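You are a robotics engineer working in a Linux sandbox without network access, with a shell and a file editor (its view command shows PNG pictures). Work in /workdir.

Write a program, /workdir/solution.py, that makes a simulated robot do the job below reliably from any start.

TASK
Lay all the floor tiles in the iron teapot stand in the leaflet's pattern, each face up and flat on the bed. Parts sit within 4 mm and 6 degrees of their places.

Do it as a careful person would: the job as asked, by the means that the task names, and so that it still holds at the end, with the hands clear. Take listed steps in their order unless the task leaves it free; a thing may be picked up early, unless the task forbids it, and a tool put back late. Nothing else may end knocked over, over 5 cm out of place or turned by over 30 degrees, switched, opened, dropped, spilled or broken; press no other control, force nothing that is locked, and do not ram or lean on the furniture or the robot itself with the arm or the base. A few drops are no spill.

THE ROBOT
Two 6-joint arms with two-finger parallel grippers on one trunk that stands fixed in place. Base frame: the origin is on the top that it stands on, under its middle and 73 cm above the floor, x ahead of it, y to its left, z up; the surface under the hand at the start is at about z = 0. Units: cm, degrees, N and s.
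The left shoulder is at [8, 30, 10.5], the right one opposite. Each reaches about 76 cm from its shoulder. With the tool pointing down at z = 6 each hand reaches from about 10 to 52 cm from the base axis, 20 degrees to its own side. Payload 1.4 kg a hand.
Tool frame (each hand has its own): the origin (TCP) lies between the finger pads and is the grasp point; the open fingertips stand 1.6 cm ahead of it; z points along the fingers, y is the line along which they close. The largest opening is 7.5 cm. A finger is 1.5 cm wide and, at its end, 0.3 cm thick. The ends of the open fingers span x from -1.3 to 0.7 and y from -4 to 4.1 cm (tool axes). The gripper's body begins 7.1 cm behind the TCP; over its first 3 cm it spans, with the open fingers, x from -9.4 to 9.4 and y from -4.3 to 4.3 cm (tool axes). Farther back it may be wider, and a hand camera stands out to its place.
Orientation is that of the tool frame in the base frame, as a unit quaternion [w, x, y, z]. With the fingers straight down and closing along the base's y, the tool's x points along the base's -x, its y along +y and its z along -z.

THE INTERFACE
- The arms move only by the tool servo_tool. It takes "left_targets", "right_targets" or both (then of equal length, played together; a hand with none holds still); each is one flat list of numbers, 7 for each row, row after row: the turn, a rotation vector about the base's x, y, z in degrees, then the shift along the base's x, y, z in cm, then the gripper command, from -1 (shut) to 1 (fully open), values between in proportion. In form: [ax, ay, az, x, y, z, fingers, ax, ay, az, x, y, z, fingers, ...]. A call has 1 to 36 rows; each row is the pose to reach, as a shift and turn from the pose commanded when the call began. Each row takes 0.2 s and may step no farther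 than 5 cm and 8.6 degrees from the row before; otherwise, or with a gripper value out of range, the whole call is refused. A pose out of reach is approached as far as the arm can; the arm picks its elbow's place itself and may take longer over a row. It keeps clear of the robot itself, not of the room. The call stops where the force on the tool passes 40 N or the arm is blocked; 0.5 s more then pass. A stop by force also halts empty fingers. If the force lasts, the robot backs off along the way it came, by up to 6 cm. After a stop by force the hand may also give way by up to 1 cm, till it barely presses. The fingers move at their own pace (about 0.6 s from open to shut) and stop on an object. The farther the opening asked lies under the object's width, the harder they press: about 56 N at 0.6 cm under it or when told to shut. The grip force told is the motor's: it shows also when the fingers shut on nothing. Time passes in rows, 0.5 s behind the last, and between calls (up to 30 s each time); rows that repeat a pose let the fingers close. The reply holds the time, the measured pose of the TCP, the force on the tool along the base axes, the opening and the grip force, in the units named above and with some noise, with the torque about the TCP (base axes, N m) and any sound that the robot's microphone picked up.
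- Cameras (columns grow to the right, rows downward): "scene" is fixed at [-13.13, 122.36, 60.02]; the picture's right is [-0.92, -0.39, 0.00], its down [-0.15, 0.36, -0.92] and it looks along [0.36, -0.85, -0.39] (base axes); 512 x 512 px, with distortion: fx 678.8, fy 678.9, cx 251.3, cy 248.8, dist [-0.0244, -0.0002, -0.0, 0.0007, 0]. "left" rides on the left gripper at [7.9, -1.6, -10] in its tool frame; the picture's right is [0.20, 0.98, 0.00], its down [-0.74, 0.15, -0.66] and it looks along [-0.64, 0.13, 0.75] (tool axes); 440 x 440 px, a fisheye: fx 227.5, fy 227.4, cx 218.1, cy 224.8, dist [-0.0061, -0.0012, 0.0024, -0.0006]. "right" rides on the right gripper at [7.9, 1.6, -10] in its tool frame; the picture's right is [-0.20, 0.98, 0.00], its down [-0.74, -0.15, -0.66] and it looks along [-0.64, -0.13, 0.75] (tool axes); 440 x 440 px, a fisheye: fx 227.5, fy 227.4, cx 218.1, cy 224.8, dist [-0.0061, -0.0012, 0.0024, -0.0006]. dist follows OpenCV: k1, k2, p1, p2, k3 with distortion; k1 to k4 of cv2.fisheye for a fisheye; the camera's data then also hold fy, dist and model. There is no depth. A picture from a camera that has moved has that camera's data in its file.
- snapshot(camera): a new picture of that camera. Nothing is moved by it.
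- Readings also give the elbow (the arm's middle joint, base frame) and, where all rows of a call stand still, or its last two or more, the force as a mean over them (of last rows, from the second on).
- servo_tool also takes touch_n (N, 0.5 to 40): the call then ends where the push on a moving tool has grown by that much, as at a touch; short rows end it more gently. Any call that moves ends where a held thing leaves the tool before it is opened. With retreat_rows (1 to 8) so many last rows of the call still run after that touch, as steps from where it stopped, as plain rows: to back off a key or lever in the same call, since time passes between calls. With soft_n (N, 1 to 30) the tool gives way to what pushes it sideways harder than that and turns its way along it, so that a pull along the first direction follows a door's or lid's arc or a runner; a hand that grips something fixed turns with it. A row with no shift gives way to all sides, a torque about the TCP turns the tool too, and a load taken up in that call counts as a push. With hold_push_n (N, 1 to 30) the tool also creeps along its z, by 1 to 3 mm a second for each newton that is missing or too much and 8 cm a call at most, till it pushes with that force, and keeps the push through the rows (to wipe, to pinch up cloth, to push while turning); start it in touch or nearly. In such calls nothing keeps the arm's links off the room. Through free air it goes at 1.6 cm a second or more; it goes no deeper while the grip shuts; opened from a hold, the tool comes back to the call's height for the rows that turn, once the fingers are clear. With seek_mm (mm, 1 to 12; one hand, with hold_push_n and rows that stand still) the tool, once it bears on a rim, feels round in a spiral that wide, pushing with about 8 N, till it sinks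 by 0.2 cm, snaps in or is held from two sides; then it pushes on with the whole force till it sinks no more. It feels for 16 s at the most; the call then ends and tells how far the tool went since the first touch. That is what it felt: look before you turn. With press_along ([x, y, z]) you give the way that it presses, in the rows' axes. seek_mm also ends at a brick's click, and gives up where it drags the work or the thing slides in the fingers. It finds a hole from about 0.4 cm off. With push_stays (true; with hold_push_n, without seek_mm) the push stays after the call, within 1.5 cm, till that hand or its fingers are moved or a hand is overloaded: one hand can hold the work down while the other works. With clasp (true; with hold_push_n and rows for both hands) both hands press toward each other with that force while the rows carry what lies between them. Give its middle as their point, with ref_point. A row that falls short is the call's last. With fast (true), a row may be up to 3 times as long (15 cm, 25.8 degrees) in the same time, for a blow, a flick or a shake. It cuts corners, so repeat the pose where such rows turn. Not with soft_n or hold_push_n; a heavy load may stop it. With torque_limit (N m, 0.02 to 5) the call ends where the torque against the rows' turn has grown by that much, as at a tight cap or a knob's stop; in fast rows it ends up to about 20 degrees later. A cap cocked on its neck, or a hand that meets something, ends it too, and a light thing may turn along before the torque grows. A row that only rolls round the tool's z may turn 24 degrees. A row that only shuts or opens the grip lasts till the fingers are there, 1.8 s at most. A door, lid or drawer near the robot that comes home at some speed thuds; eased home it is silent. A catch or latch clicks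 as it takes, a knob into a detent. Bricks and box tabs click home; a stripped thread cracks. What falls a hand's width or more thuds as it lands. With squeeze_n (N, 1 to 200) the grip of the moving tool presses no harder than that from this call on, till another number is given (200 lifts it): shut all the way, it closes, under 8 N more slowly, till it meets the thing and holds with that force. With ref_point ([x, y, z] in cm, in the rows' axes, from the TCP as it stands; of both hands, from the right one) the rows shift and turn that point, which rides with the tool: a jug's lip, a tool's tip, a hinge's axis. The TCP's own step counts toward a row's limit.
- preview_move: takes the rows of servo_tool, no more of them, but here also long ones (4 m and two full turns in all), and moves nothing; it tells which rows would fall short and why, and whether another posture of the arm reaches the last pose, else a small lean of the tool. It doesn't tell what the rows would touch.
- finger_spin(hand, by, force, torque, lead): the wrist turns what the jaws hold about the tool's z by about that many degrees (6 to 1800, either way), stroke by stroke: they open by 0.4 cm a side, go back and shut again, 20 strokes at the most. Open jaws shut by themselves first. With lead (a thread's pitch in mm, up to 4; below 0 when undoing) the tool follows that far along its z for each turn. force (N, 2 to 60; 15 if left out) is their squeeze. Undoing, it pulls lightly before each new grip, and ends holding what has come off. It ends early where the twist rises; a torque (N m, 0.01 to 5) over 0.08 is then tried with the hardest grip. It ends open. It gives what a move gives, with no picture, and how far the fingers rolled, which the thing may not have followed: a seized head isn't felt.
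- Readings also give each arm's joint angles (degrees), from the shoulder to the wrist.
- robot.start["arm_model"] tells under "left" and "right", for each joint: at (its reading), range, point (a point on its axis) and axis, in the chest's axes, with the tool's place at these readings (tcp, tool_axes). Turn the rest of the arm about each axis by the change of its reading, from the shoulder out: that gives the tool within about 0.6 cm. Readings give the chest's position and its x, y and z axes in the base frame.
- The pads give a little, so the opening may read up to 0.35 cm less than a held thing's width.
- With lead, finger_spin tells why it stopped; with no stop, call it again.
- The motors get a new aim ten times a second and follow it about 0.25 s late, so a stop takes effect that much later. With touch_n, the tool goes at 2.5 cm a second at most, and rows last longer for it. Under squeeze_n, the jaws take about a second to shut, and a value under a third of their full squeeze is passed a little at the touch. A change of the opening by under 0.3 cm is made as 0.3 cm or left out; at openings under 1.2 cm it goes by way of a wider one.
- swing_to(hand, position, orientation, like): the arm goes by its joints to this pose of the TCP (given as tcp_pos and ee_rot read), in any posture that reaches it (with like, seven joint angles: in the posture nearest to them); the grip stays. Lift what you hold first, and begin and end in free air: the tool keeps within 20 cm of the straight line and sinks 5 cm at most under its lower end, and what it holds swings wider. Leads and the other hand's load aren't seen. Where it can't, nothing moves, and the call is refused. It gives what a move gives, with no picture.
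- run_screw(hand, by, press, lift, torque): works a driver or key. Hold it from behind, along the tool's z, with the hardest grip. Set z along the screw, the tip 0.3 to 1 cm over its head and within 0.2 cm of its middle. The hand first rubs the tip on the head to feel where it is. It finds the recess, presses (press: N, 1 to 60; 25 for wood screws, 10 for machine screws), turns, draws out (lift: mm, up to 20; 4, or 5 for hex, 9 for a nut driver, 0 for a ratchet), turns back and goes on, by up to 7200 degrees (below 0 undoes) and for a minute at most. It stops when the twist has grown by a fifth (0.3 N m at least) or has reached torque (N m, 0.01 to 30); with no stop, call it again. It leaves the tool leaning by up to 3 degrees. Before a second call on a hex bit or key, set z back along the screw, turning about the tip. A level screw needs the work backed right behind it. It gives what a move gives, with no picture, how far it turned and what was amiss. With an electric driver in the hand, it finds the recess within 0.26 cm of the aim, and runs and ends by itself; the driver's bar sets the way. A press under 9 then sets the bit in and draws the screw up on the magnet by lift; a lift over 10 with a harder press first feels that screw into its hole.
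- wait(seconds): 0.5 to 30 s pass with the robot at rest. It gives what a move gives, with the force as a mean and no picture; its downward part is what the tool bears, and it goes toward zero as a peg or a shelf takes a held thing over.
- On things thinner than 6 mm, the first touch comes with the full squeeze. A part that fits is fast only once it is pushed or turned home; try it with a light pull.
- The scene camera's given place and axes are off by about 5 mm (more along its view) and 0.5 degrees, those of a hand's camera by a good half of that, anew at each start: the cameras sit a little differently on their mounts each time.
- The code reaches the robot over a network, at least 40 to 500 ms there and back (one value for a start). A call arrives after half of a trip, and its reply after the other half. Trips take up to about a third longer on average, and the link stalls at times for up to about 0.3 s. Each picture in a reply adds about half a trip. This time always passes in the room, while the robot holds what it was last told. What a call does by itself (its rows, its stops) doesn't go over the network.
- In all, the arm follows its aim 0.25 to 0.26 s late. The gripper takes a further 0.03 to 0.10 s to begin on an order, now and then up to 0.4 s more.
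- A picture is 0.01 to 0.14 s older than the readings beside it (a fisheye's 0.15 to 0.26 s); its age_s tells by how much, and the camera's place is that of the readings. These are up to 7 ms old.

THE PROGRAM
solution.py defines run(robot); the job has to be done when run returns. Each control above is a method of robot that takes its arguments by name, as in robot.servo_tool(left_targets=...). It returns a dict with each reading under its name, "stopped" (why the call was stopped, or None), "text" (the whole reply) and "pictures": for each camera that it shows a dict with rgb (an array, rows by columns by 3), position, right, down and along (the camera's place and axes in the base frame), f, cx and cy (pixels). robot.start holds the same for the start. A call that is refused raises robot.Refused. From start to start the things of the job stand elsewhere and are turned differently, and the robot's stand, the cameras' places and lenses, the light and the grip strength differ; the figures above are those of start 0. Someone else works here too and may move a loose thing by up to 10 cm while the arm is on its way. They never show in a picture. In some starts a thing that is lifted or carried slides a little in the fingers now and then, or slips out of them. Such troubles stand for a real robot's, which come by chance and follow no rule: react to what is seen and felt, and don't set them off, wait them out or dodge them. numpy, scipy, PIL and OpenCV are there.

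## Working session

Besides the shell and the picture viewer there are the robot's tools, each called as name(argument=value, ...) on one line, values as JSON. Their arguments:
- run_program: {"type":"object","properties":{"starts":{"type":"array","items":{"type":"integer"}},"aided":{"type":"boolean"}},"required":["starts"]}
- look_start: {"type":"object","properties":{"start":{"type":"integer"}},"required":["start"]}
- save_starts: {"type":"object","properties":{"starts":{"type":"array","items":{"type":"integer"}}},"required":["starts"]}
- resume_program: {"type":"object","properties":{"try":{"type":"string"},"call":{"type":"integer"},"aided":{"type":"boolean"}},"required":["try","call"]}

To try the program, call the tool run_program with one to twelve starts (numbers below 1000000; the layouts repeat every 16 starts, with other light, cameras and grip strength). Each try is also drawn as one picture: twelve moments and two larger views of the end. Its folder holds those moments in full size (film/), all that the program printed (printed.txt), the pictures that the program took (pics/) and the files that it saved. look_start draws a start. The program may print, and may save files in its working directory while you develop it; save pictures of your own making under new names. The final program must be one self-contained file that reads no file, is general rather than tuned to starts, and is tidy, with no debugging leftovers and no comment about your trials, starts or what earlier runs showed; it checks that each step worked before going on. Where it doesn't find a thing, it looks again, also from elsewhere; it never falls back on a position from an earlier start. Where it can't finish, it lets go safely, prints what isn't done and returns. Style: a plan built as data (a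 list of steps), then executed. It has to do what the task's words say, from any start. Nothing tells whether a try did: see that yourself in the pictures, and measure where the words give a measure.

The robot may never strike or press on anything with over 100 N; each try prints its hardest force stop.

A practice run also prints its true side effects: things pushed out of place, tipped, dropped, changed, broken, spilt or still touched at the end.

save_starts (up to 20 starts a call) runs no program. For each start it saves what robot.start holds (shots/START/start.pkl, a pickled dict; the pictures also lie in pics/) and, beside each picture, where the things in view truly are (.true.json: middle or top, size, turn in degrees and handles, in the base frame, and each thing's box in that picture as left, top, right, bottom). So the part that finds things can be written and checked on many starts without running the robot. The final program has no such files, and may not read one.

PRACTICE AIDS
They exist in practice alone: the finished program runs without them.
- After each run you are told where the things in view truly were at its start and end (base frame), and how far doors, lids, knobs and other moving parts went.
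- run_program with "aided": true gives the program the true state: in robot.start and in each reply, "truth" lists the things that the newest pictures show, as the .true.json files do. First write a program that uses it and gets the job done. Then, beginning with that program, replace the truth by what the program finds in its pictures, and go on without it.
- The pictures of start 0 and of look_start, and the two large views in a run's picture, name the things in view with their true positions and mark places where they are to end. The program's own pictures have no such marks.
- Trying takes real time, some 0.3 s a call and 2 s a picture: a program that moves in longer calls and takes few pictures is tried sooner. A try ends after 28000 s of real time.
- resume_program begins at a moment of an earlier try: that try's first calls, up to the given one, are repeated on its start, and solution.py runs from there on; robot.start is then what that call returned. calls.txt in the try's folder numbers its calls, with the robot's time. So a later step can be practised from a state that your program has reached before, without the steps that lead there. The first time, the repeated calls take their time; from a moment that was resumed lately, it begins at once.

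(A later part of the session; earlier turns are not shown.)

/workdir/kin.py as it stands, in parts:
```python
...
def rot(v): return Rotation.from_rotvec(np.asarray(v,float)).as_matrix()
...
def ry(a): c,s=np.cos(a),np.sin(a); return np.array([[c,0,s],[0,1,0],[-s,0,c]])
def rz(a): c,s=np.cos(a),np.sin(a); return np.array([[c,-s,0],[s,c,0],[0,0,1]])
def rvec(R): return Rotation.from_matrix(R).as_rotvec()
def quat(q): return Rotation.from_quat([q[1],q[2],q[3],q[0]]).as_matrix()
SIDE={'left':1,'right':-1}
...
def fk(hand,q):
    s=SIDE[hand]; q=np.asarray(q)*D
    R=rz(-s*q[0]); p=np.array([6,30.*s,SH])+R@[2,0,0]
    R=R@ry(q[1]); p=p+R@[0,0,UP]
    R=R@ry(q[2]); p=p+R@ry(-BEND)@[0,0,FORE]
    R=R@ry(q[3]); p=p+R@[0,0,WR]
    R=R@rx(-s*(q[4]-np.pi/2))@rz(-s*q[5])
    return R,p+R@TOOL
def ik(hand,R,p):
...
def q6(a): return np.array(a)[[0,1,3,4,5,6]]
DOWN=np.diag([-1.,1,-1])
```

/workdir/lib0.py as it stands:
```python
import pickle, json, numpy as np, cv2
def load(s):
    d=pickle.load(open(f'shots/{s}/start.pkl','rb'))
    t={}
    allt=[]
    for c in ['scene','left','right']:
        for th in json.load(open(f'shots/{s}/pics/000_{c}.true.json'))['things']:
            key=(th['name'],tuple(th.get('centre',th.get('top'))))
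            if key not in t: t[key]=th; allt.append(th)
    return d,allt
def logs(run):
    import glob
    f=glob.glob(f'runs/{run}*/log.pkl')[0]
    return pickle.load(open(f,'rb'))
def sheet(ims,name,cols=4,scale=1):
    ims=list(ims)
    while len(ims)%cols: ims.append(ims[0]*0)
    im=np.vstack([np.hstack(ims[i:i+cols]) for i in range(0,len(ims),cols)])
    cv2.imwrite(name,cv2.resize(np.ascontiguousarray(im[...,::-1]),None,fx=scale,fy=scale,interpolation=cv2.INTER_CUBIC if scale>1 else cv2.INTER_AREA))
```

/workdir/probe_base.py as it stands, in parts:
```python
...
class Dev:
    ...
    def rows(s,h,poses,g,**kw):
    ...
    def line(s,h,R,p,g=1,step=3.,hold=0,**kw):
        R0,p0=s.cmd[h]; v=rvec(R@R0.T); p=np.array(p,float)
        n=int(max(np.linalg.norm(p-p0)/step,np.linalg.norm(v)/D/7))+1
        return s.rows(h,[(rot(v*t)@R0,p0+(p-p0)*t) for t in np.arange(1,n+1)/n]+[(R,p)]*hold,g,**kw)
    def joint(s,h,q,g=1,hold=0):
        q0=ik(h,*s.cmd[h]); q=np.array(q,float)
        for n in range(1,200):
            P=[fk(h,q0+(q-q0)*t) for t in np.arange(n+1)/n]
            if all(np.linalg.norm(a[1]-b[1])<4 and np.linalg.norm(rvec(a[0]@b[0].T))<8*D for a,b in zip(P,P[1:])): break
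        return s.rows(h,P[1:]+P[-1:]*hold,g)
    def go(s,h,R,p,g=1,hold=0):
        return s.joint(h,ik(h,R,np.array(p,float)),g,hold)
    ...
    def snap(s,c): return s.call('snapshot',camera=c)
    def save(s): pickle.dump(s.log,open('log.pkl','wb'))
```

View /workdir/v/a.png

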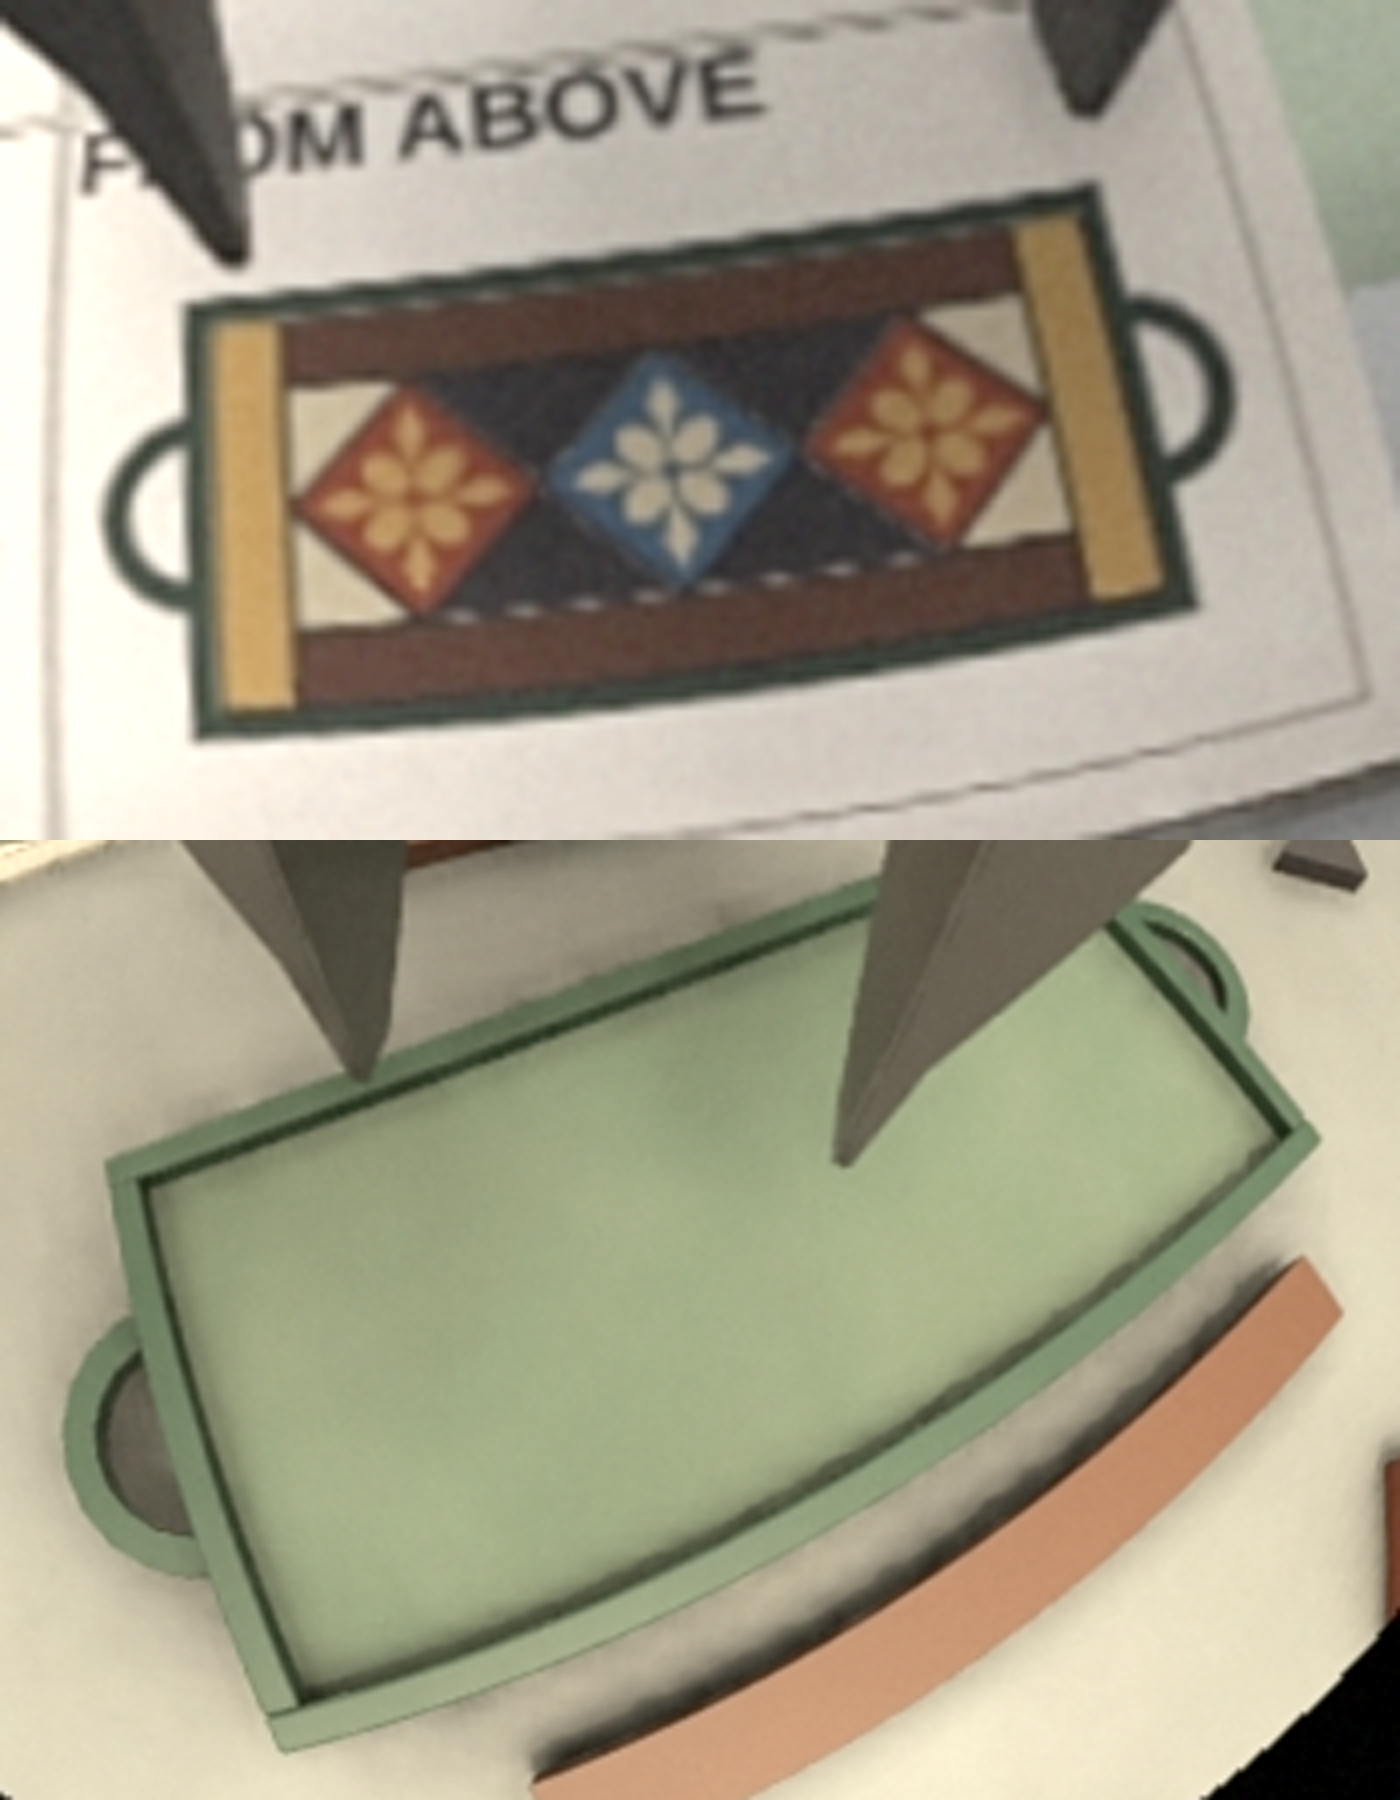

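```bash
cd /workdir; python3 -c "
from lib0 import *
S=[0,2,3,4,5,6,7,8,9,10,11,12,13,14,15]
ims=[load(s)[0]['pictures'][c]['rgb'][::-1,::-1] for s in S for c in ['left','right']]
sheet(ims,'v/a.png',6,0.6)
for s in S:
    P=load(s)[0]['pictures']; print(s,[(P[c]['f'],P[c]['fy'],P[c]['cx'],P[c]['cy'],P[c]['dist'].tolist()) for c in ['left','right']],P['scene']['model'] if 'model' in P['scene'] else None)
" | head -5
```

```text
0 [(227.5, 227.4, 218.1, 224.8, [-0.0061, -0.0012, 0.0024, -0.0006]), (227.5, 227.4, 218.1, 224.8, [-0.0061, -0.0012, 0.0024, -0.0006])] radial
2 [(227.5, 227.4, 218.1, 224.8, [-0.0061, -0.0012, 0.0024, -0.0006]), (227.5, 227.4, 218.1, 224.8, [-0.0061, -0.0012, 0.0024, -0.0006])] radial
3 [(227.5, 227.4, 218.1, 224.8, [-0.0061, -0.0012, 0.0024, -0.0006]), (227.5, 227.4, 218.1, 224.8, [-0.0061, -0.0012, 0.0024, -0.0006])] radial
4 [(227.5, 227.4, 218.1, 224.8, [-0.0061, -0.0012, 0.0024, -0.0006]), (227.5, 227.4, 218.1, 224.8, [-0.0061, -0.0012, 0.0024, -0.0006])] radial
5 [(227.5, 227.4, 218.1, 224.8, [-0.0061, -0.0012, 0.0024, -0.0006]), (227.5, 227.4, 218.1, 224.8, [-0.0061, -0.0012, 0.0024, -0.0006])] radial
```

View /workdir/v/a.png

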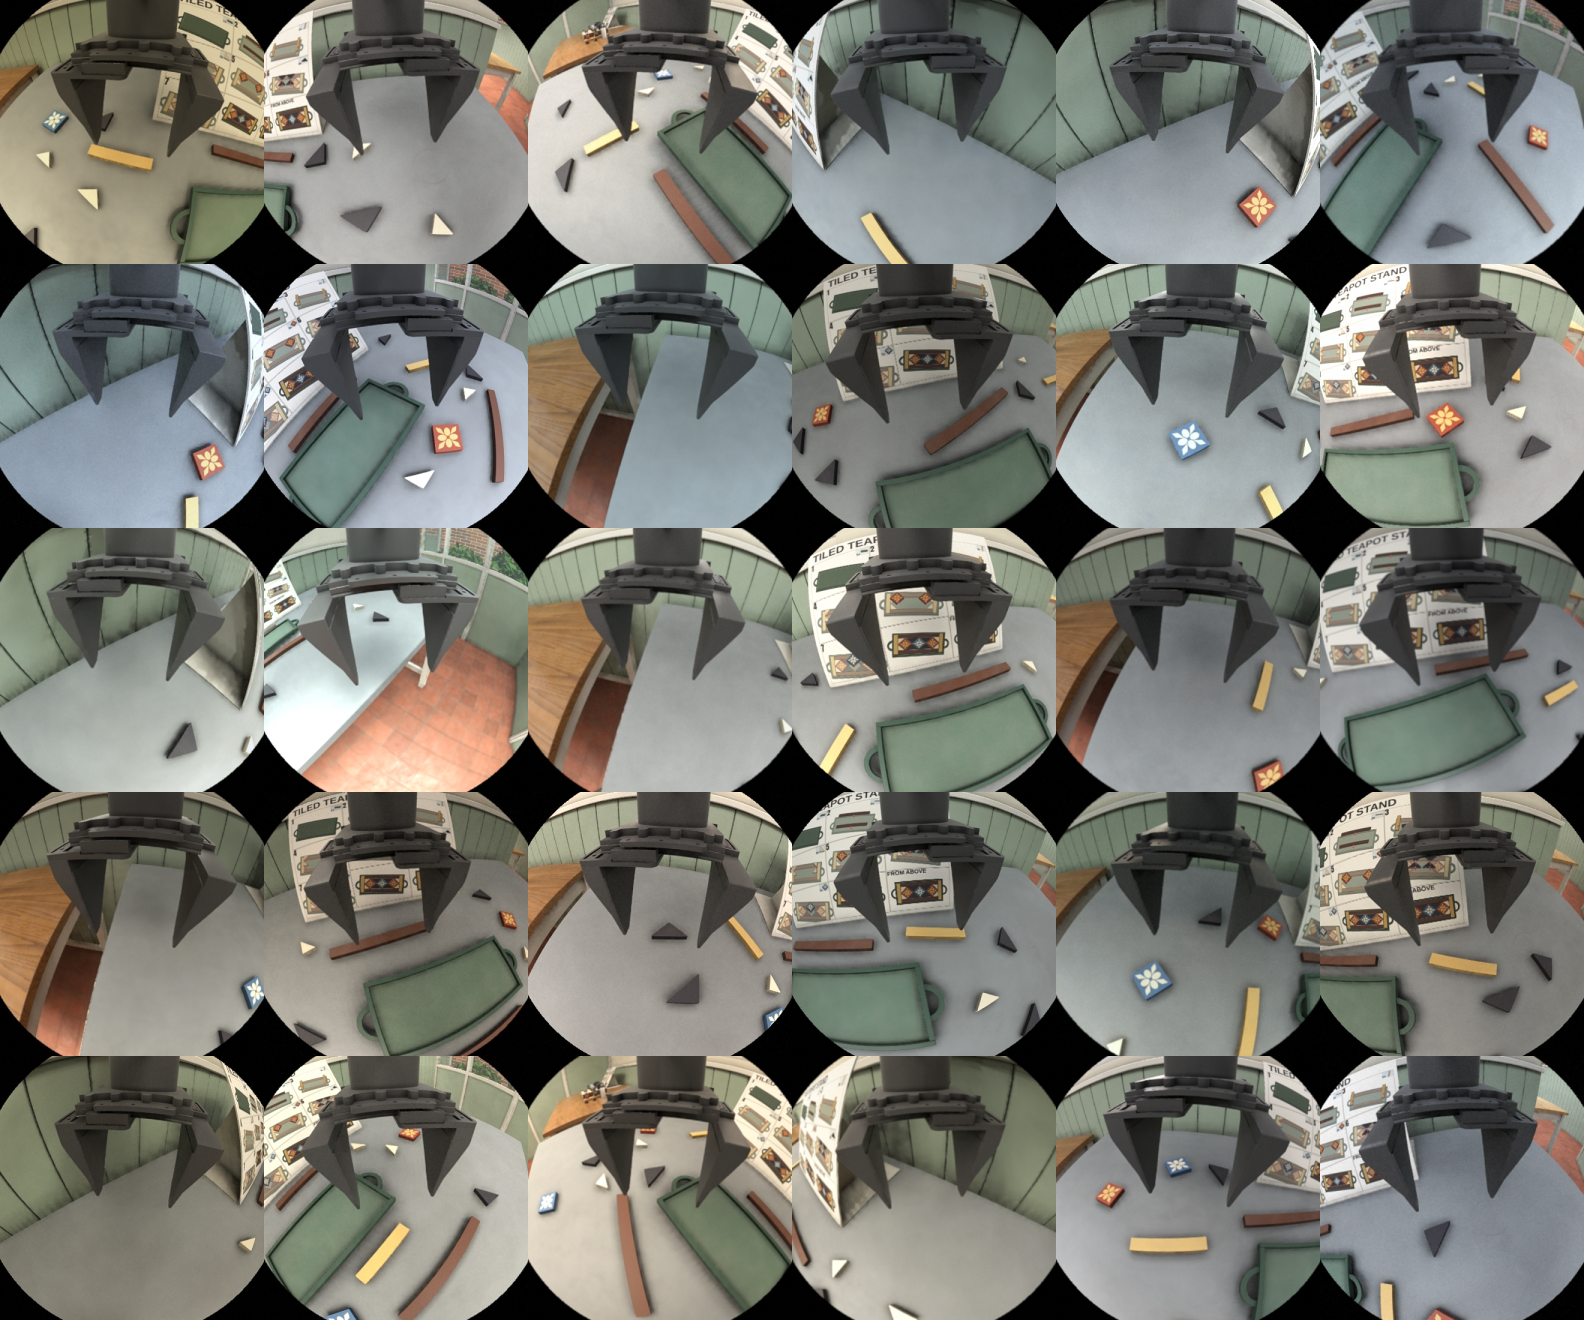

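```bash
cd /workdir; cat > p2.py <<'E'
def run(robot):
    d=Dev(robot); rng=np.random.default_rng(1)
    try:
        h='left'
        d.go(h,rz(-30*D)@DOWN,[33,12,6],hold=2)
        q0=ik(h,*d.cmd[h])
        for j in range(6):
            amp=[1.0,1.0,1.0,2,2,2][j]
            for a in list(np.arange(1,7))+list(np.arange(5,-7,-1))+list(np.arange(-5,1)):
                q=q0.copy(); q[j]+=a*amp/6
                d.rows(h,[fk(h,q)],1)
        for h in SIDE:
            s=SIDE[h]; n=0
            while n<30:
                p=np.array([rng.uniform(22,40),5+s*rng.uniform(-8,22),rng.uniform(6,13)])
                R=rot([*rng.normal(0,10*D,2),0])@rz((-s*40+rng.uniform(-110,110))*D)@DOWN
                q=ik(h,R,p)
                if q is None or abs(q[5])>112 or q[3]>84 or q[2]<35: continue
                d.joint(h,q,g=[1,0,-1][n%3],hold=2); d.snap(h); n+=1
            d.go(h,DOWN,[30,30*s,12])
    finally: d.save()
E
cat kin.py probe_base.py p2.py > solution.py
```

```text
(no output)
```

run_program(starts=[0,15], aided=true)

```text
start 0: the program ran to its end; ended at 294 s after 267 calls; force stops 0; side effects: none; picture: runs/004_start0/film.png
truly, at the start (base frame, cm): iron teapot stand middle [32.5, 5.0, 1.1], turned -90.0 degrees; long border tile middle [47.0, 3.3, 0.6], turned -95.0 degrees; long border tile middle [22.8, 4.3, 0.6], turned 91.0 degrees; short border tile middle [42.1, 31.9, 0.6], turned 90.0 degrees; short border tile middle [15.3, -22.4, 0.6], turned -167.0 degrees; small triangle tile middle [34.4, 34.1, 0.6], turned -115.0 degrees; small triangle tile middle [37.7, 45.8, 0.6], turned -105.0 degrees; small triangle tile middle [46.8, -23.1, 0.6], turned -51.0 degrees; small triangle tile middle [30.0, -33.7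, 0.6], turned 24.0 degrees; large triangle tile middle [48.4, 37.7, 0.6], turned 133.0 degrees; large triangle tile middle [20.6, 42.1, 0.6], turned 152.0 degrees; large triangle tile middle [45.4, -14.9, 0.6], turned 143.0 degrees; large triangle tile middle [33.2, -23.1, 0.6], turned 99.0 degrees; flower tile middle [14.0, -6.2, 0.6], turned -127.0 degrees; flower tile middle [46.4, 49.3, 0.6], turned -11.0 degrees; tile leaflet middle [62.0, 6.7, 13.3], turned -91.0 degrees
truly, at the end (base frame, cm): iron teapot stand middle [32.5, 5.0, 1.1], turned -90.0 degrees; long border tile middle [47.0, 3.3, 0.6], turned -95.0 degrees; long border tile middle [22.8, 4.3, 0.6], turned 91.0 degrees; short border tile middle [42.1, 31.9, 0.6], turned 90.0 degrees; short border tile middle [15.3, -22.4, 0.6], turned -167.0 degrees; small triangle tile middle [34.4, 34.1, 0.6], turned -115.0 degrees; small triangle tile middle [37.7, 45.8, 0.6], turned -105.0 degrees; small triangle tile middle [46.8, -23.1, 0.6], turned -51.0 degrees; small triangle tile middle [30.0, -33.7, 0.6], turned 24.0 degrees; large triangle tile middle [48.4, 37.7, 0.6], turned 133.0 degrees; large triangle tile middle [20.6, 42.1, 0.6], turned 152.0 degrees; large triangle tile middle [45.4, -14.9, 0.6], turned 143.0 degrees; large triangle tile middle [33.2, -23.1, 0.6], turned 99.0 degrees; flower tile middle [13.1, 8.7, 0.6], turned -108.0 degrees; flower tile middle [14.0, -6.2, 0.6], turned -127.0 degrees; flower tile middle [46.4, 49.3, 0.6], turned -11.0 degrees

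start 15: the program ran to its end; ended at 303 s after 267 calls; force stops 0; side effects: none; picture: runs/004_start15/film.png
truly, at the start (base frame, cm): iron teapot stand middle [32.5, 5.0, 1.1], turned -90.0 degrees; long border tile middle [44.8, 10.3, 0.6], turned -82.0 degrees; long border tile middle [11.0, 0.7, 0.6], turned -112.0 degrees; short border tile middle [37.0, 32.3, 0.6], turned 105.0 degrees; short border tile middle [28.0, -15.2, 0.6], turned -11.0 degrees; small triangle tile middle [12.7, 16.5, 0.6], turned 76.0 degrees; small triangle tile middle [25.2, 26.2, 0.6], turned -126.0 degrees; small triangle tile middle [20.8, -4.4, 0.6], turned -132.0 degrees; small triangle tile middle [21.5, 11.7, 0.6], turned -20.0 degrees; large triangle tile middle [55.0, 25.4, 0.6], turned -147.0 degrees; large triangle tile middle [13.0, 45.9, 0.6], turned -92.0 degrees; large triangle tile middle [40.7, -25.5, 0.6], turned -37.0 degrees; large triangle tile middle [13.7, -18.3, 0.6], turned 34.0 degrees; flower tile middle [43.8, 47.7, 0.6], turned -8.0 degrees; flower tile middle [25.3, -22.9, 0.6], turned -138.0 degrees; flower tile middle [55.1, 35.6, 0.6], turned 125.0 degrees
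truly, at the end (base frame, cm): iron teapot stand middle [32.5, 5.0, 1.1], turned -90.0 degrees; long border tile middle [44.8, 10.3, 0.6], turned -82.0 degrees; long border tile middle [11.0, 0.7, 0.6], turned -112.0 degrees; short border tile middle [37.0, 32.3, 0.6], turned 105.0 degrees; short border tile middle [28.0, -15.2, 0.6], turned -11.0 degrees; small triangle tile middle [12.7, 16.5, 0.6], turned 76.0 degrees; small triangle tile middle [25.2, 26.2, 0.6], turned -126.0 degrees; small triangle tile middle [20.8, -4.4, 0.6], turned -132.0 degrees; small triangle tile middle [21.5, 11.7, 0.6], turned -20.0 degrees; large triangle tile middle [55.0, 25.4, 0.6], turned -147.0 degrees; large triangle tile middle [13.0, 45.9, 0.6], turned -92.0 degrees; large triangle tile middle [40.7, -25.5, 0.6], turned -37.0 degrees; large triangle tile middle [13.7, -18.3, 0.6], turned 34.0 degrees; flower tile middle [43.8, 47.7, 0.6], turned -8.0 degrees; flower tile middle [25.3, -22.9, 0.6], turned -138.0 degrees; flower tile middle [55.1, 35.6, 0.6], turned 125.0 degrees
```

```bash
cd /workdir; python3 -c "import matplotlib; print(matplotlib.__version__)"; cat > a1.py <<'E'
from lib0 import *; from kin import *
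np.set_printoptions(precision=2,suppress=True,linewidth=200)
def qest(h,r):
    q=q6(r[h+'_joint angles']); R,p=fk(h,q); J=np.zeros((6,6))
    for j in range(6):
        e=np.zeros(6); e[j]=.01; R1,p1=fk(h,q+e); J[:3,j]=(p1-p)/.01; J[3:,j]=rvec(R1@R.T)/D/.01
    y=np.r_[r[h+'_tcp_pos']-p,rvec(quat(r[h+'_ee_rot'])@R.T)/D]; w=np.r_[[1/.012]*3,[1/.06]*3]
    A=np.vstack([J*w[:,None],np.eye(6)/.03]); return q+np.linalg.lstsq(A,np.r_[y*w,np.zeros(6)],rcond=None)[0]
if __name__=='__main__':
  for run in ['004_start0','004_start15']:
    L=logs(run); h='left'
    q0=ik(h,*L[1][3][h])
    for j in range(6):
        S=L[2+24*j:2+24*j+24]
        print(j,np.array([qest(h,r)[j]-q0[j] for n,k,r,c in S]))
    print([round(r['t'],1) for n,k,r,c in L[2:8]], np.mean([r['real'] for n,k,r,c in L[2:100]]))
    for h in SIDE:
        E=np.array([qest(h,L[i-1][2])-ik(h,*c[h]) for i,(n,k,r,c) in enumerate(L) if n=='snapshot' and k['camera']==h])
        print(h); print(np.sort(E,0).T[:,::2])
E
python3 a1.py
```

```text
0 [-0.02  0.07  0.12  0.22  0.26  0.51  0.55  0.53  0.45  0.34  0.27  0.23  0.17  0.03 -0.15 -0.27 -0.44 -0.56 -0.56 -0.54 -0.53 -0.42 -0.32 -0.26]
1 [1.24 1.23 1.3  1.28 1.3  1.3  1.29 1.3  1.29 1.29 1.25 1.24 1.24 1.15 1.03 0.92 0.72 0.59 0.52 0.51 0.51 0.52 0.53 0.54]
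2 [-0.29 -0.18 -0.18  0.29  0.57  0.6   0.59  0.61  0.6   0.58  0.58  0.6   0.58  0.49  0.1   0.01 -0.3  -0.41 -0.4  -0.39 -0.4  -0.4  -0.4  -0.39]
3 [ 0.26  0.27  0.36  0.79  1.48  1.6   1.69  1.66  1.36  1.19  0.9   0.59  0.42  0.1  -0.2  -0.44 -1.09 -1.31 -1.33 -1.32 -1.05 -1.04 -0.92 -0.34]
4 [-0.37 -0.31  0.2   0.71  0.82  1.22  1.31  1.22  1.21  1.1   1.01  0.61  0.5   0.11 -0.28 -0.39 -0.88 -1.29 -1.3  -1.29 -1.29 -1.1  -1.09 -0.7 ]
5 [-0.25 -0.25  0.26  0.58  0.86  1.34  1.35  1.34  1.26  1.14  1.04  0.85  0.24  0.08 -0.16 -0.55 -0.86 -0.96 -0.96 -0.96 -0.96 -0.85 -0.83 -0.75]
[2.7, 3.5, 4.2, 5.0, 5.8, 6.5] 0.36847781648441236
left
[[-0.52 -0.39 -0.33 -0.21 -0.17 -0.15 -0.08 -0.06  0.04  0.13  0.17  0.27  0.33  0.38  0.41]
 [-1.19 -1.09 -1.02 -0.96 -0.87 -0.86 -0.82 -0.78 -0.74 -0.71  0.6   0.83  0.88  0.97  1.09]
 [-0.83 -0.73 -0.67 -0.57 -0.54 -0.5   0.18  0.52  0.54  0.61  0.67  0.82  0.85  0.93  1.07]
 [-0.78 -0.55 -0.49 -0.38 -0.32 -0.29 -0.26 -0.08  0.02  0.33  0.38  0.43  0.57  0.61  0.66]
 [-0.84 -0.74 -0.71 -0.68 -0.64 -0.6  -0.57 -0.28  0.3   0.62  0.64  0.7   0.84  0.84  0.9 ]
 [-1.09 -0.94 -0.86 -0.74 -0.66 -0.56  0.18  0.3   0.51  0.62  0.66  0.68  0.78  0.81  0.87]]
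right
[[-0.38 -0.28 -0.21 -0.21 -0.15 -0.11 -0.1  -0.07 -0.03  0.02  0.11  0.28  0.31  0.36  0.39]
 [-1.41 -1.21 -1.17 -1.11 -1.06 -1.02 -0.8  -0.79  0.59  0.86  1.11  1.27  1.35  1.39  1.65]
 [-1.15 -0.91 -0.85 -0.75 -0.66 -0.61 -0.59 -0.15  0.75  0.85  0.9   0.93  0.98  1.02  1.08]
 [-0.62 -0.55 -0.54 -0.44 -0.37 -0.34 -0.31 -0.23 -0.08  0.46  0.58  0.63  0.73  0.83  0.95]
 [-1.03 -0.82 -0.74 -0.65 -0.59 -0.57 -0.53 -0.36  0.45  0.5   0.58  0.62  0.66  0.72  0.79]
 [-1.1  -1.04 -1.01 -0.97 -0.76 -0.75 -0.73 -0.67 -0.56  0.4   0.55  0.63  0.68  0.73  0.79]]
0 [ 0.43  0.44  0.45  0.58  0.65  0.68  0.67  0.59  0.55  0.44  0.42  0.31  0.16 -0.14 -0.18 -0.46 -0.54 -0.57 -0.58 -0.58 -0.54 -0.37 -0.34 -0.27]
1 [1.1  1.12 1.12 1.12 1.16 1.13 1.13 1.15 1.13 1.13 1.13 1.13 1.13 1.13 0.81 0.65 0.65 0.11 0.11 0.12 0.13 0.12 0.14 0.13]
2 [-0.2  -0.12  0.1   0.36  0.71  0.89  0.88  0.88  0.86  0.83  0.8   0.87  0.81  0.32  0.34  0.34 -0.07 -0.07 -0.08 -0.07 -0.02 -0.01 -0.01 -0.01]
3 [-0.03 -0.02  0.69  0.67  1.39  1.37  1.37  1.36  1.28  1.28  0.99  0.39  0.38  0.1  -0.41 -0.75 -1.12 -1.24 -1.24 -1.23 -1.23 -1.23 -1.21 -0.81]
4 [-0.22 -0.22  0.41  0.41  0.91  1.41  1.5   1.41  1.31  1.3   0.91  0.41  0.3  -0.1  -0.49 -0.69 -1.09 -1.59 -1.59 -1.59 -1.49 -1.43 -0.9  -0.82]
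5 [-0.35 -0.14 -0.04  0.44  0.85  0.95  0.95  0.96  0.95  0.86  0.86  0.75  0.45  0.34 -0.35 -0.44 -1.05 -1.23 -1.26 -1.25 -1.14 -1.16 -1.04 -0.96]
[2.8, 3.6, 4.3, 5.1, 5.9, 6.7] 0.38555447422728245
left
[[-0.65 -0.38 -0.31 -0.28 -0.26 -0.19 -0.12 -0.08 -0.02  0.08  0.09  0.13  0.24  0.28  0.37]
 [-1.46 -1.37 -1.3  -1.19 -1.13 -0.92 -0.9  -0.86 -0.74 -0.41  0.39  0.69  0.75  0.77  0.87]
 [-1.08 -0.78 -0.66 -0.54 -0.42 -0.26  0.02  0.24  0.76  0.88  0.95  0.97  1.2   1.22  1.52]
 [-0.92 -0.79 -0.72 -0.6  -0.55 -0.53 -0.48 -0.38  0.12  0.18  0.38  0.44  0.6   0.74  0.77]
 [-0.85 -0.75 -0.67 -0.65 -0.56 -0.43 -0.35 -0.29  0.31  0.42  0.46  0.58  0.66  0.67  0.73]
 [-1.24 -1.15 -0.88 -0.81 -0.8  -0.64 -0.55 -0.32  0.3   0.35  0.54  0.66  0.69  0.72  0.83]]
right
[[-0.54 -0.3  -0.24 -0.19 -0.13 -0.11 -0.01  0.    0.05  0.08  0.18  0.26  0.31  0.34  0.4 ]
 [-1.35 -1.17 -1.09 -1.09 -1.06 -1.01 -0.91 -0.79  0.48  0.76  0.8   0.91  1.17  1.3   1.46]
 [-1.14 -0.94 -0.86 -0.72 -0.61 -0.4  -0.37 -0.15  0.62  0.8   0.89  0.92  1.06  1.13  1.22]
 [-0.98 -0.81 -0.74 -0.64 -0.6  -0.5  -0.42 -0.31 -0.    0.4   0.49  0.65  0.73  1.    1.08]
 [-0.75 -0.63 -0.59 -0.52 -0.46 -0.42 -0.32 -0.29  0.17  0.37  0.42  0.48  0.54  0.55  0.55]
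 [-1.16 -1.07 -0.94 -0.88 -0.84 -0.69 -0.63 -0.62 -0.48  0.47  0.64  0.72  0.75  0.79  0.93]]Traceback (most recent call last):
  File "<string>", line 1, in <module>
    import matplotlib; print(matplotlib.__version__)
    ^^^^^^^^^^^^^^^^^
ModuleNotFoundError: No module named 'matplotlib'
```

```bash
cd /workdir; cat > p3.py <<'E'
BAND=np.array([.35,1.05,.85,.55,.6,.75])
VAR=[(0,0,0,1),(1.8,.6,8,1),(1.8,.6,16,1),(1.8,.6,32,1),(1.5,.6,16,2),(2.5,.6,24,1),(1.4,.8,16,1),(1.2,.8,16,1)]
def run(robot):
    d=Dev(robot); rng=np.random.default_rng(1)
    try:
        h='left'
        d.go(h,rz(-30*D)@DOWN,[33,12,7],hold=2)
        for a0,a1,n,k in VAR:
            for i in range(14):
                q=ik(h,rz((-30+rng.normal(0,1))*D)@DOWN,np.array([33,12,7])+rng.normal(0,.4,3))
                P=[fk(h,q)]+[fk(h,q+BAND*[1,1,-1,1,1,1]*a*(-1)**m) for m,a in enumerate(np.linspace(a0,a1,n)) for _ in range(k)]+[fk(h,q)]
                d.rows(h,P,1)
    finally: d.save()
E
cat kin.py probe_base.py p3.py > solution.py
cat > a2.py <<'E'
from a1 import *; import sys
exec(open('p3.py').read())
L=logs(sys.argv[1]); h='left'
for i,v in enumerate(VAR):
    S=L[2+14*i:16+14*i]
    E=np.array([qest(h,r)-ik(h,*c[h]) for n,k,r,c in S]); P=np.array([r[h+'_tcp_pos']-c[h][1] for n,k,r,c in S])
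    print(v,E.mean(0),E.std(0),P.mean(0),P.std(0),round((S[-1][2]['t']-S[0][2]['t'])/13,1),round(S[3][2]['real'],1))
E
```

```text
(no output)
```

run_program(starts=[15], aided=true)

```text
start 15: the program ran to its end; ended at 517 s after 113 calls; force stops 0; side effects: none; picture: runs/005_start15/film.png
truly, at the start (base frame, cm): iron teapot stand middle [32.5, 5.0, 1.1], turned -90.0 degrees; long border tile middle [44.8, 10.3, 0.6], turned -82.0 degrees; long border tile middle [11.0, 0.7, 0.6], turned -112.0 degrees; short border tile middle [37.0, 32.3, 0.6], turned 105.0 degrees; short border tile middle [28.0, -15.2, 0.6], turned -11.0 degrees; small triangle tile middle [12.7, 16.5, 0.6], turned 76.0 degrees; small triangle tile middle [25.2, 26.2, 0.6], turned -126.0 degrees; small triangle tile middle [20.8, -4.4, 0.6], turned -132.0 degrees; small triangle tile middle [21.5, 11.7, 0.6], turned -20.0 degrees; large triangle tile middle [55.0, 25.4, 0.6], turned -147.0 degrees; large triangle tile middle [13.0, 45.9, 0.6], turned -92.0 degrees; large triangle tile middle [40.7, -25.5, 0.6], turned -37.0 degrees; large triangle tile middle [13.7, -18.3, 0.6], turned 34.0 degrees; flower tile middle [43.8, 47.7, 0.6], turned -8.0 degrees; flower tile middle [25.3, -22.9, 0.6], turned -138.0 degrees; flower tile middle [55.1, 35.6, 0.6], turned 125.0 degrees
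truly, at the end (base frame, cm): iron teapot stand middle [32.5, 5.0, 1.1], turned -90.0 degrees; long border tile middle [44.8, 10.3, 0.6], turned -82.0 degrees; long border tile middle [11.0, 0.7, 0.6], turned -112.0 degrees; short border tile middle [37.0, 32.3, 0.6], turned 105.0 degrees; short border tile middle [28.0, -15.2, 0.6], turned -11.0 degrees; small triangle tile middle [12.7, 16.5, 0.6], turned 76.0 degrees; small triangle tile middle [25.2, 26.2, 0.6], turned -126.0 degrees; small triangle tile middle [20.8, -4.4, 0.6], turned -132.0 degrees; large triangle tile middle [55.0, 25.4, 0.6], turned -147.0 degrees; large triangle tile middle [13.0, 45.9, 0.6], turned -92.0 degrees; large triangle tile middle [40.7, -25.5, 0.6], turned -37.0 degrees; large triangle tile middle [13.7, -18.3, 0.6], turned 34.0 degrees; flower tile middle [43.8, 47.7, 0.6], turned -8.0 degrees; flower tile middle [25.3, -22.9, 0.6], turned -138.0 degrees; flower tile middle [55.1, 35.6, 0.6], turned 125.0 degrees; tile leaflet middle [63.8, -3.5, 13.3], turned -89.0 degrees
```

```bash
cd /workdir; python3 a2.py 005
```

```text
(0, 0, 0, 1) [-0.04  0.7   0.04  0.08 -0.45 -0.26] [0.24 0.63 0.66 0.51 0.05 0.47] [-0.13 -0.03 -0.37] [0.16 0.16 0.29] 1.0 0.4
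(1.8, 0.6, 8, 1) [ 0.04  0.29  0.08 -0.08  0.03 -0.04] [0.11 0.39 0.17 0.18 0.1  0.26] [-0.03  0.01 -0.18] [0.06 0.08 0.18] 2.6 1.4
(1.8, 0.6, 16, 1) [-0.    0.39  0.12 -0.08  0.03 -0.06] [0.12 0.36 0.23 0.17 0.04 0.2 ] [-0.03  0.04 -0.25] [0.04 0.08 0.16] 4.2 2.0
(1.8, 0.6, 32, 1) [ 0.04  0.15  0.26 -0.13  0.03 -0.02] [0.09 0.32 0.16 0.12 0.05 0.15] [-0.08  0.04 -0.18] [0.06 0.06 0.15] 7.4 3.4
(1.5, 0.6, 16, 2) [ 0.04  0.06  0.3  -0.09 -0.03 -0.03] [0.06 0.14 0.09 0.07 0.04 0.08] [-0.11  0.04 -0.14] [0.03 0.04 0.06] 7.4 3.2
(2.5, 0.6, 24, 1) [ 0.08  0.26  0.29 -0.1   0.05  0.01] [0.06 0.17 0.11 0.11 0.06 0.08] [-0.11  0.04 -0.25] [0.04 0.05 0.07] 5.8 2.5
(1.4, 0.8, 16, 1) [ 0.06  0.31  0.14 -0.05  0.03 -0.03] [0.13 0.53 0.28 0.17 0.04 0.21] [-0.07  0.02 -0.22] [0.06 0.08 0.21] 4.2 1.9
(1.2, 0.8, 16, 1) [ 0.03 -0.07  0.28 -0.09 -0.   -0.02] [0.1  0.39 0.27 0.17 0.01 0.27] [-0.09  0.04 -0.07] [0.08 0.09 0.16] 4.2 1.8
```

```bash
cd /workdir
cat > vis0.py <<'E'
import cv2
from scipy import ndimage
from kin import *
def pose(R,p):
    T=np.eye(4); T[:3,:3]=R; T[:3,3]=p; return T
def flat(x,y,a,z=0): return pose(rz(a),[x,y,z])
inv=np.linalg.inv
def app(T,P): return P@T[:3,:3].T+T[:3,3]
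def twist(v): return pose(rot(v[3:]),v[:3])
def campose(p):
    u,_,v=np.linalg.svd(np.array([p['right'],p['down'],p['along']]).T); return pose(u@v,p['position'])
def project(c,P):
    k=c['dist']
    if c['model']=='fisheye':
        r=np.hypot(P[...,0],P[...,1])+1e-9; t=np.arctan2(r,P[...,2]); t2=np.minimum(t*t,2.)
        s=t*(1+t2*(k[0]+t2*(k[1]+t2*(k[2]+t2*k[3]))))/r; x,y=P[...,0]*s,P[...,1]*s
    else:
        x,y=P[...,0]/P[...,2],P[...,1]/P[...,2]; r=x*x+y*y; s=1+r*(k[0]+r*(k[1]+r*k[4]))
        x,y=x*s+2*k[2]*x*y+k[3]*(r+2*x*x),y*s+k[2]*(r+2*y*y)+2*k[3]*x*y
    return np.stack([c['f']*x+c['cx'],c['fy']*y+c['cy']],-1)
def rect(a,b): return np.array([[-a,-b],[a,-b],[a,b],[-a,b]])/2
def tri(w,h,h0): return np.array([[-w/2,-h0/2],[w/2,-h0/2],[0,h-h0/2]])
POLY={'long':rect(21.5,2.1),'short':rect(11.5,2.1),'flower':rect(5,5),'small':tri(4.85,2.425,2.4),'large':tri(6.96,3.48,3.4)}
def ring(poly,z): 
    P=np.c_[poly,np.full(len(poly),z)]; return list(zip(P,np.roll(P,-1,0)))
def draw(im,c,T,edges,col,sc):
    for a,b in edges:
        P=app(T,np.linspace(a,b,12))
        if (P[:,2]>0).all(): cv2.polylines(im,[np.round(((project(c,P)+.5)*sc-.5)*16).astype(np.int32)],False,col,1,cv2.LINE_AA,4)
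E
cat > a3.py <<'E'
from lib0 import *; from vis0 import *
L=logs('004_start15'); _,tr=load(15)
S=[r for n,k,r,c in L if n=='snapshot']
ims=[]
for r in S[0:3]+S[30:33]:
    c=list(r['pictures'].values())[0]; im=cv2.resize(c['rgb'],None,fx=1.25,fy=1.25); C=inv(campose(c))
    for t in tr:
        k=t['name'].split()[0]; T=C@flat(*t['centre'][:2],t['yaw']*D)
        if k in POLY: draw(im,c,T,ring(POLY[k],1.2),(255,0,255),1.25)
        if k=='iron': draw(im,c,T,ring(rect(27.7,13.3),2.1),(255,0,255),1.25)
    ims.append(im[::-1,::-1])
sheet(ims,'v/a.png',3,1)
E
python3 a3.py
```

```text
(no output)
```

View /workdir/v/a.png

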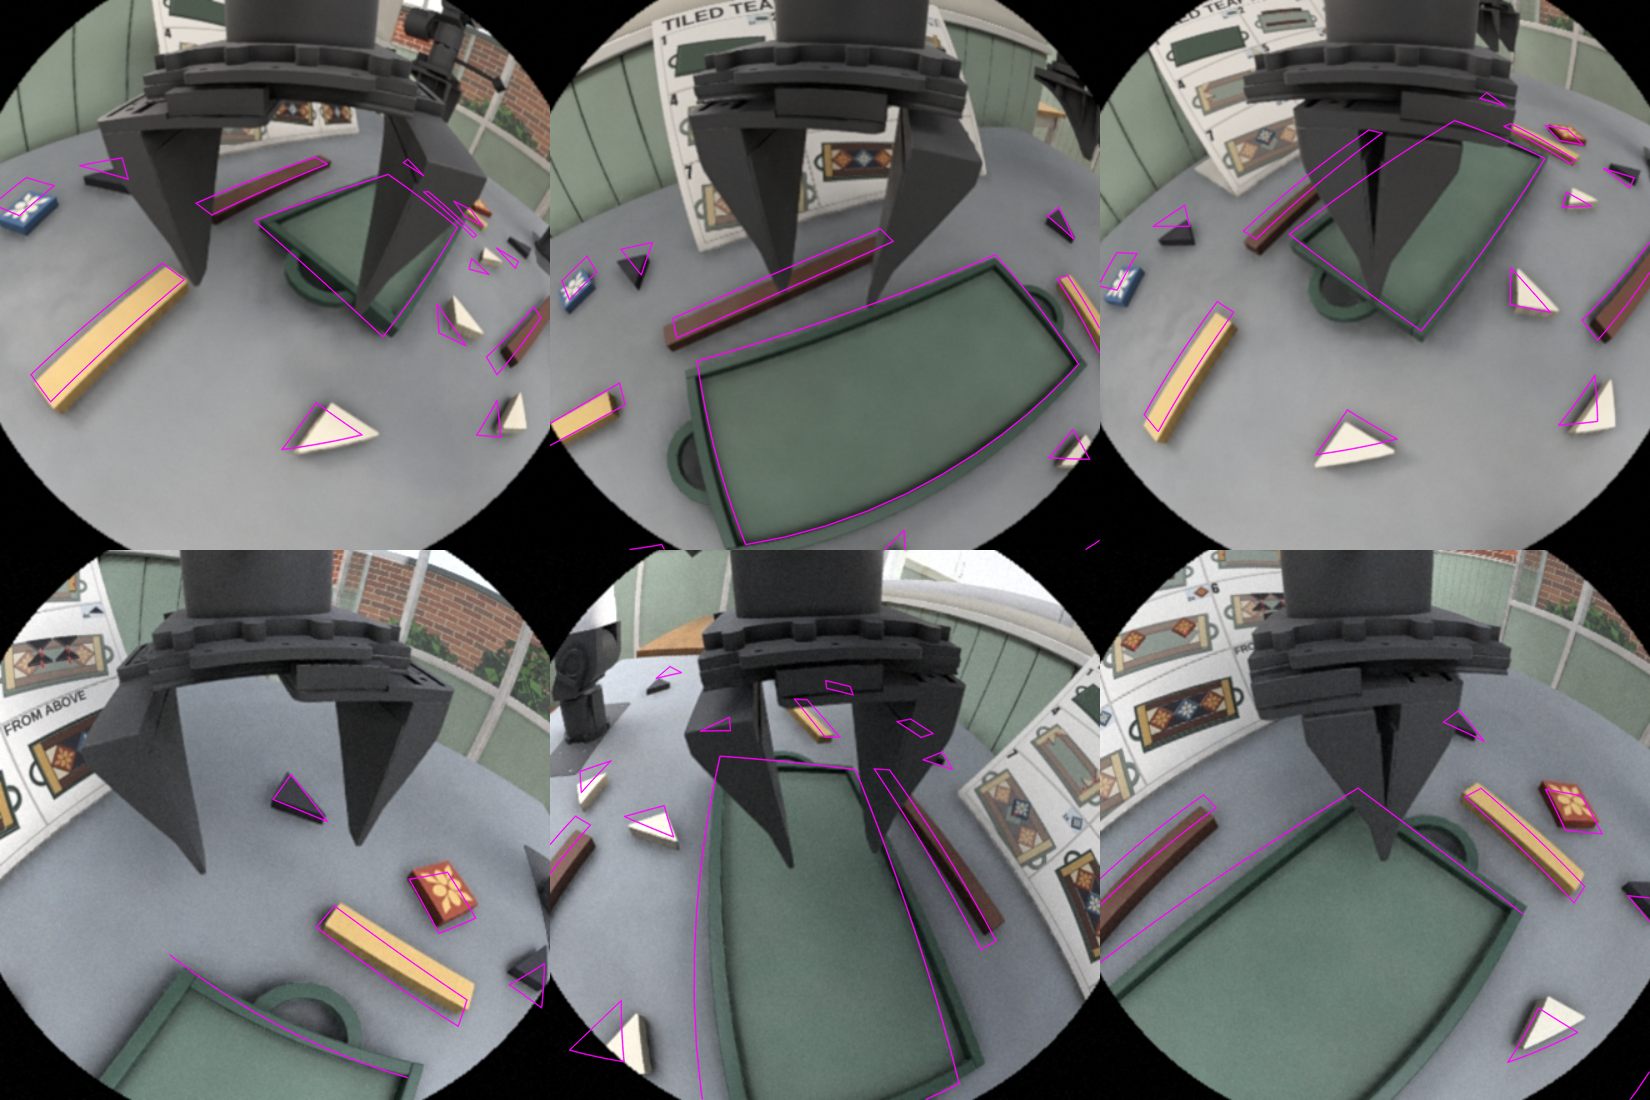

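```bash
cd /workdir; cat > p4.py <<'E'
def run(robot):
    d=Dev(robot)
    try:
        d.go('right',rz(60*D)@ry(-55*D)@DOWN,[27,2,20],hold=1)
        for yaw,g in [(-30,1),(-75,1),(-120,1),(-120,-1),(-30,-1),(15,1),(60,1),(60,-1)]:
            d.go('left',rz(yaw*D)@DOWN,[30,11,9] if yaw>-100 else [32,11,9],g=g,hold=3); d.snap('right'); d.snap('left')
        for h in SIDE:
            d.go(h,DOWN,[32,30*SIDE[h],10])
    finally: d.save()
E
python3 -c "
from kin import *
print(ik('right',rz(60*D)@ry(-55*D)@DOWN,np.array([27,2,20])), np.array([27,2,20])+rz(60*D)@ry(-55*D)@DOWN@[7.9,1.6,-10])
for yaw in [-30,-75,-120,15,60]: print(ik('left',rz(yaw*D)@DOWN,np.array([30,11,9])),np.array([30,11,9])+rz(yaw*D)@DOWN@[7.9,-1.6,-10])
"
cat kin.py probe_base.py p4.py > solution.py
```

```text
[ 55.39368292 -13.20822894 114.23358198  24.06178723  86.22806538
  -2.64589952] [19.25297221 -8.21824574 19.26446321]
[37.31833468 17.38163723 92.44197014 70.17639263 90.          7.31833468] [22.35839931 13.56435935 19.        ]
[ 42.76474747  15.78702159  94.51583403  69.69714439  90.
 -32.23525253] [26.40984822 18.21670356 19.        ]
[ 46.29763498   9.96525049 101.70575498  68.32899453  90.
 -73.70236502] [32.56435935 18.64160069 19.        ]
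[32.30324721 14.00348868 96.78256916 69.21394216 90.         47.30324721] [22.78329644  7.40984822 19.        ]
[ 30.10307624   7.24096769 104.8608469   67.89818541  90.
  90.10307624] [27.43564065  3.35839931 19.        ]
```

```bash
cd /workdir; cat > p4.py <<'E'
def run(robot):
    d=Dev(robot)
    try:
        d.go('right',rz(56*D)@ry(-75*D)@DOWN,[26.5,1,10],hold=1)
        for yaw,g in [(-34,1),(-34,-1),(-75,1),(-110,1),(-124,-1)]:
            d.line('left',rz(yaw*D)@DOWN,[30,7,7],g=g,hold=3); d.snap('right'); d.snap('left')
        for h in SIDE:
            d.go(h,DOWN,[32,30*SIDE[h],10])
    finally: d.save()
E
cat kin.py probe_base.py p4.py > solution.py
```

```text
(no output)
```

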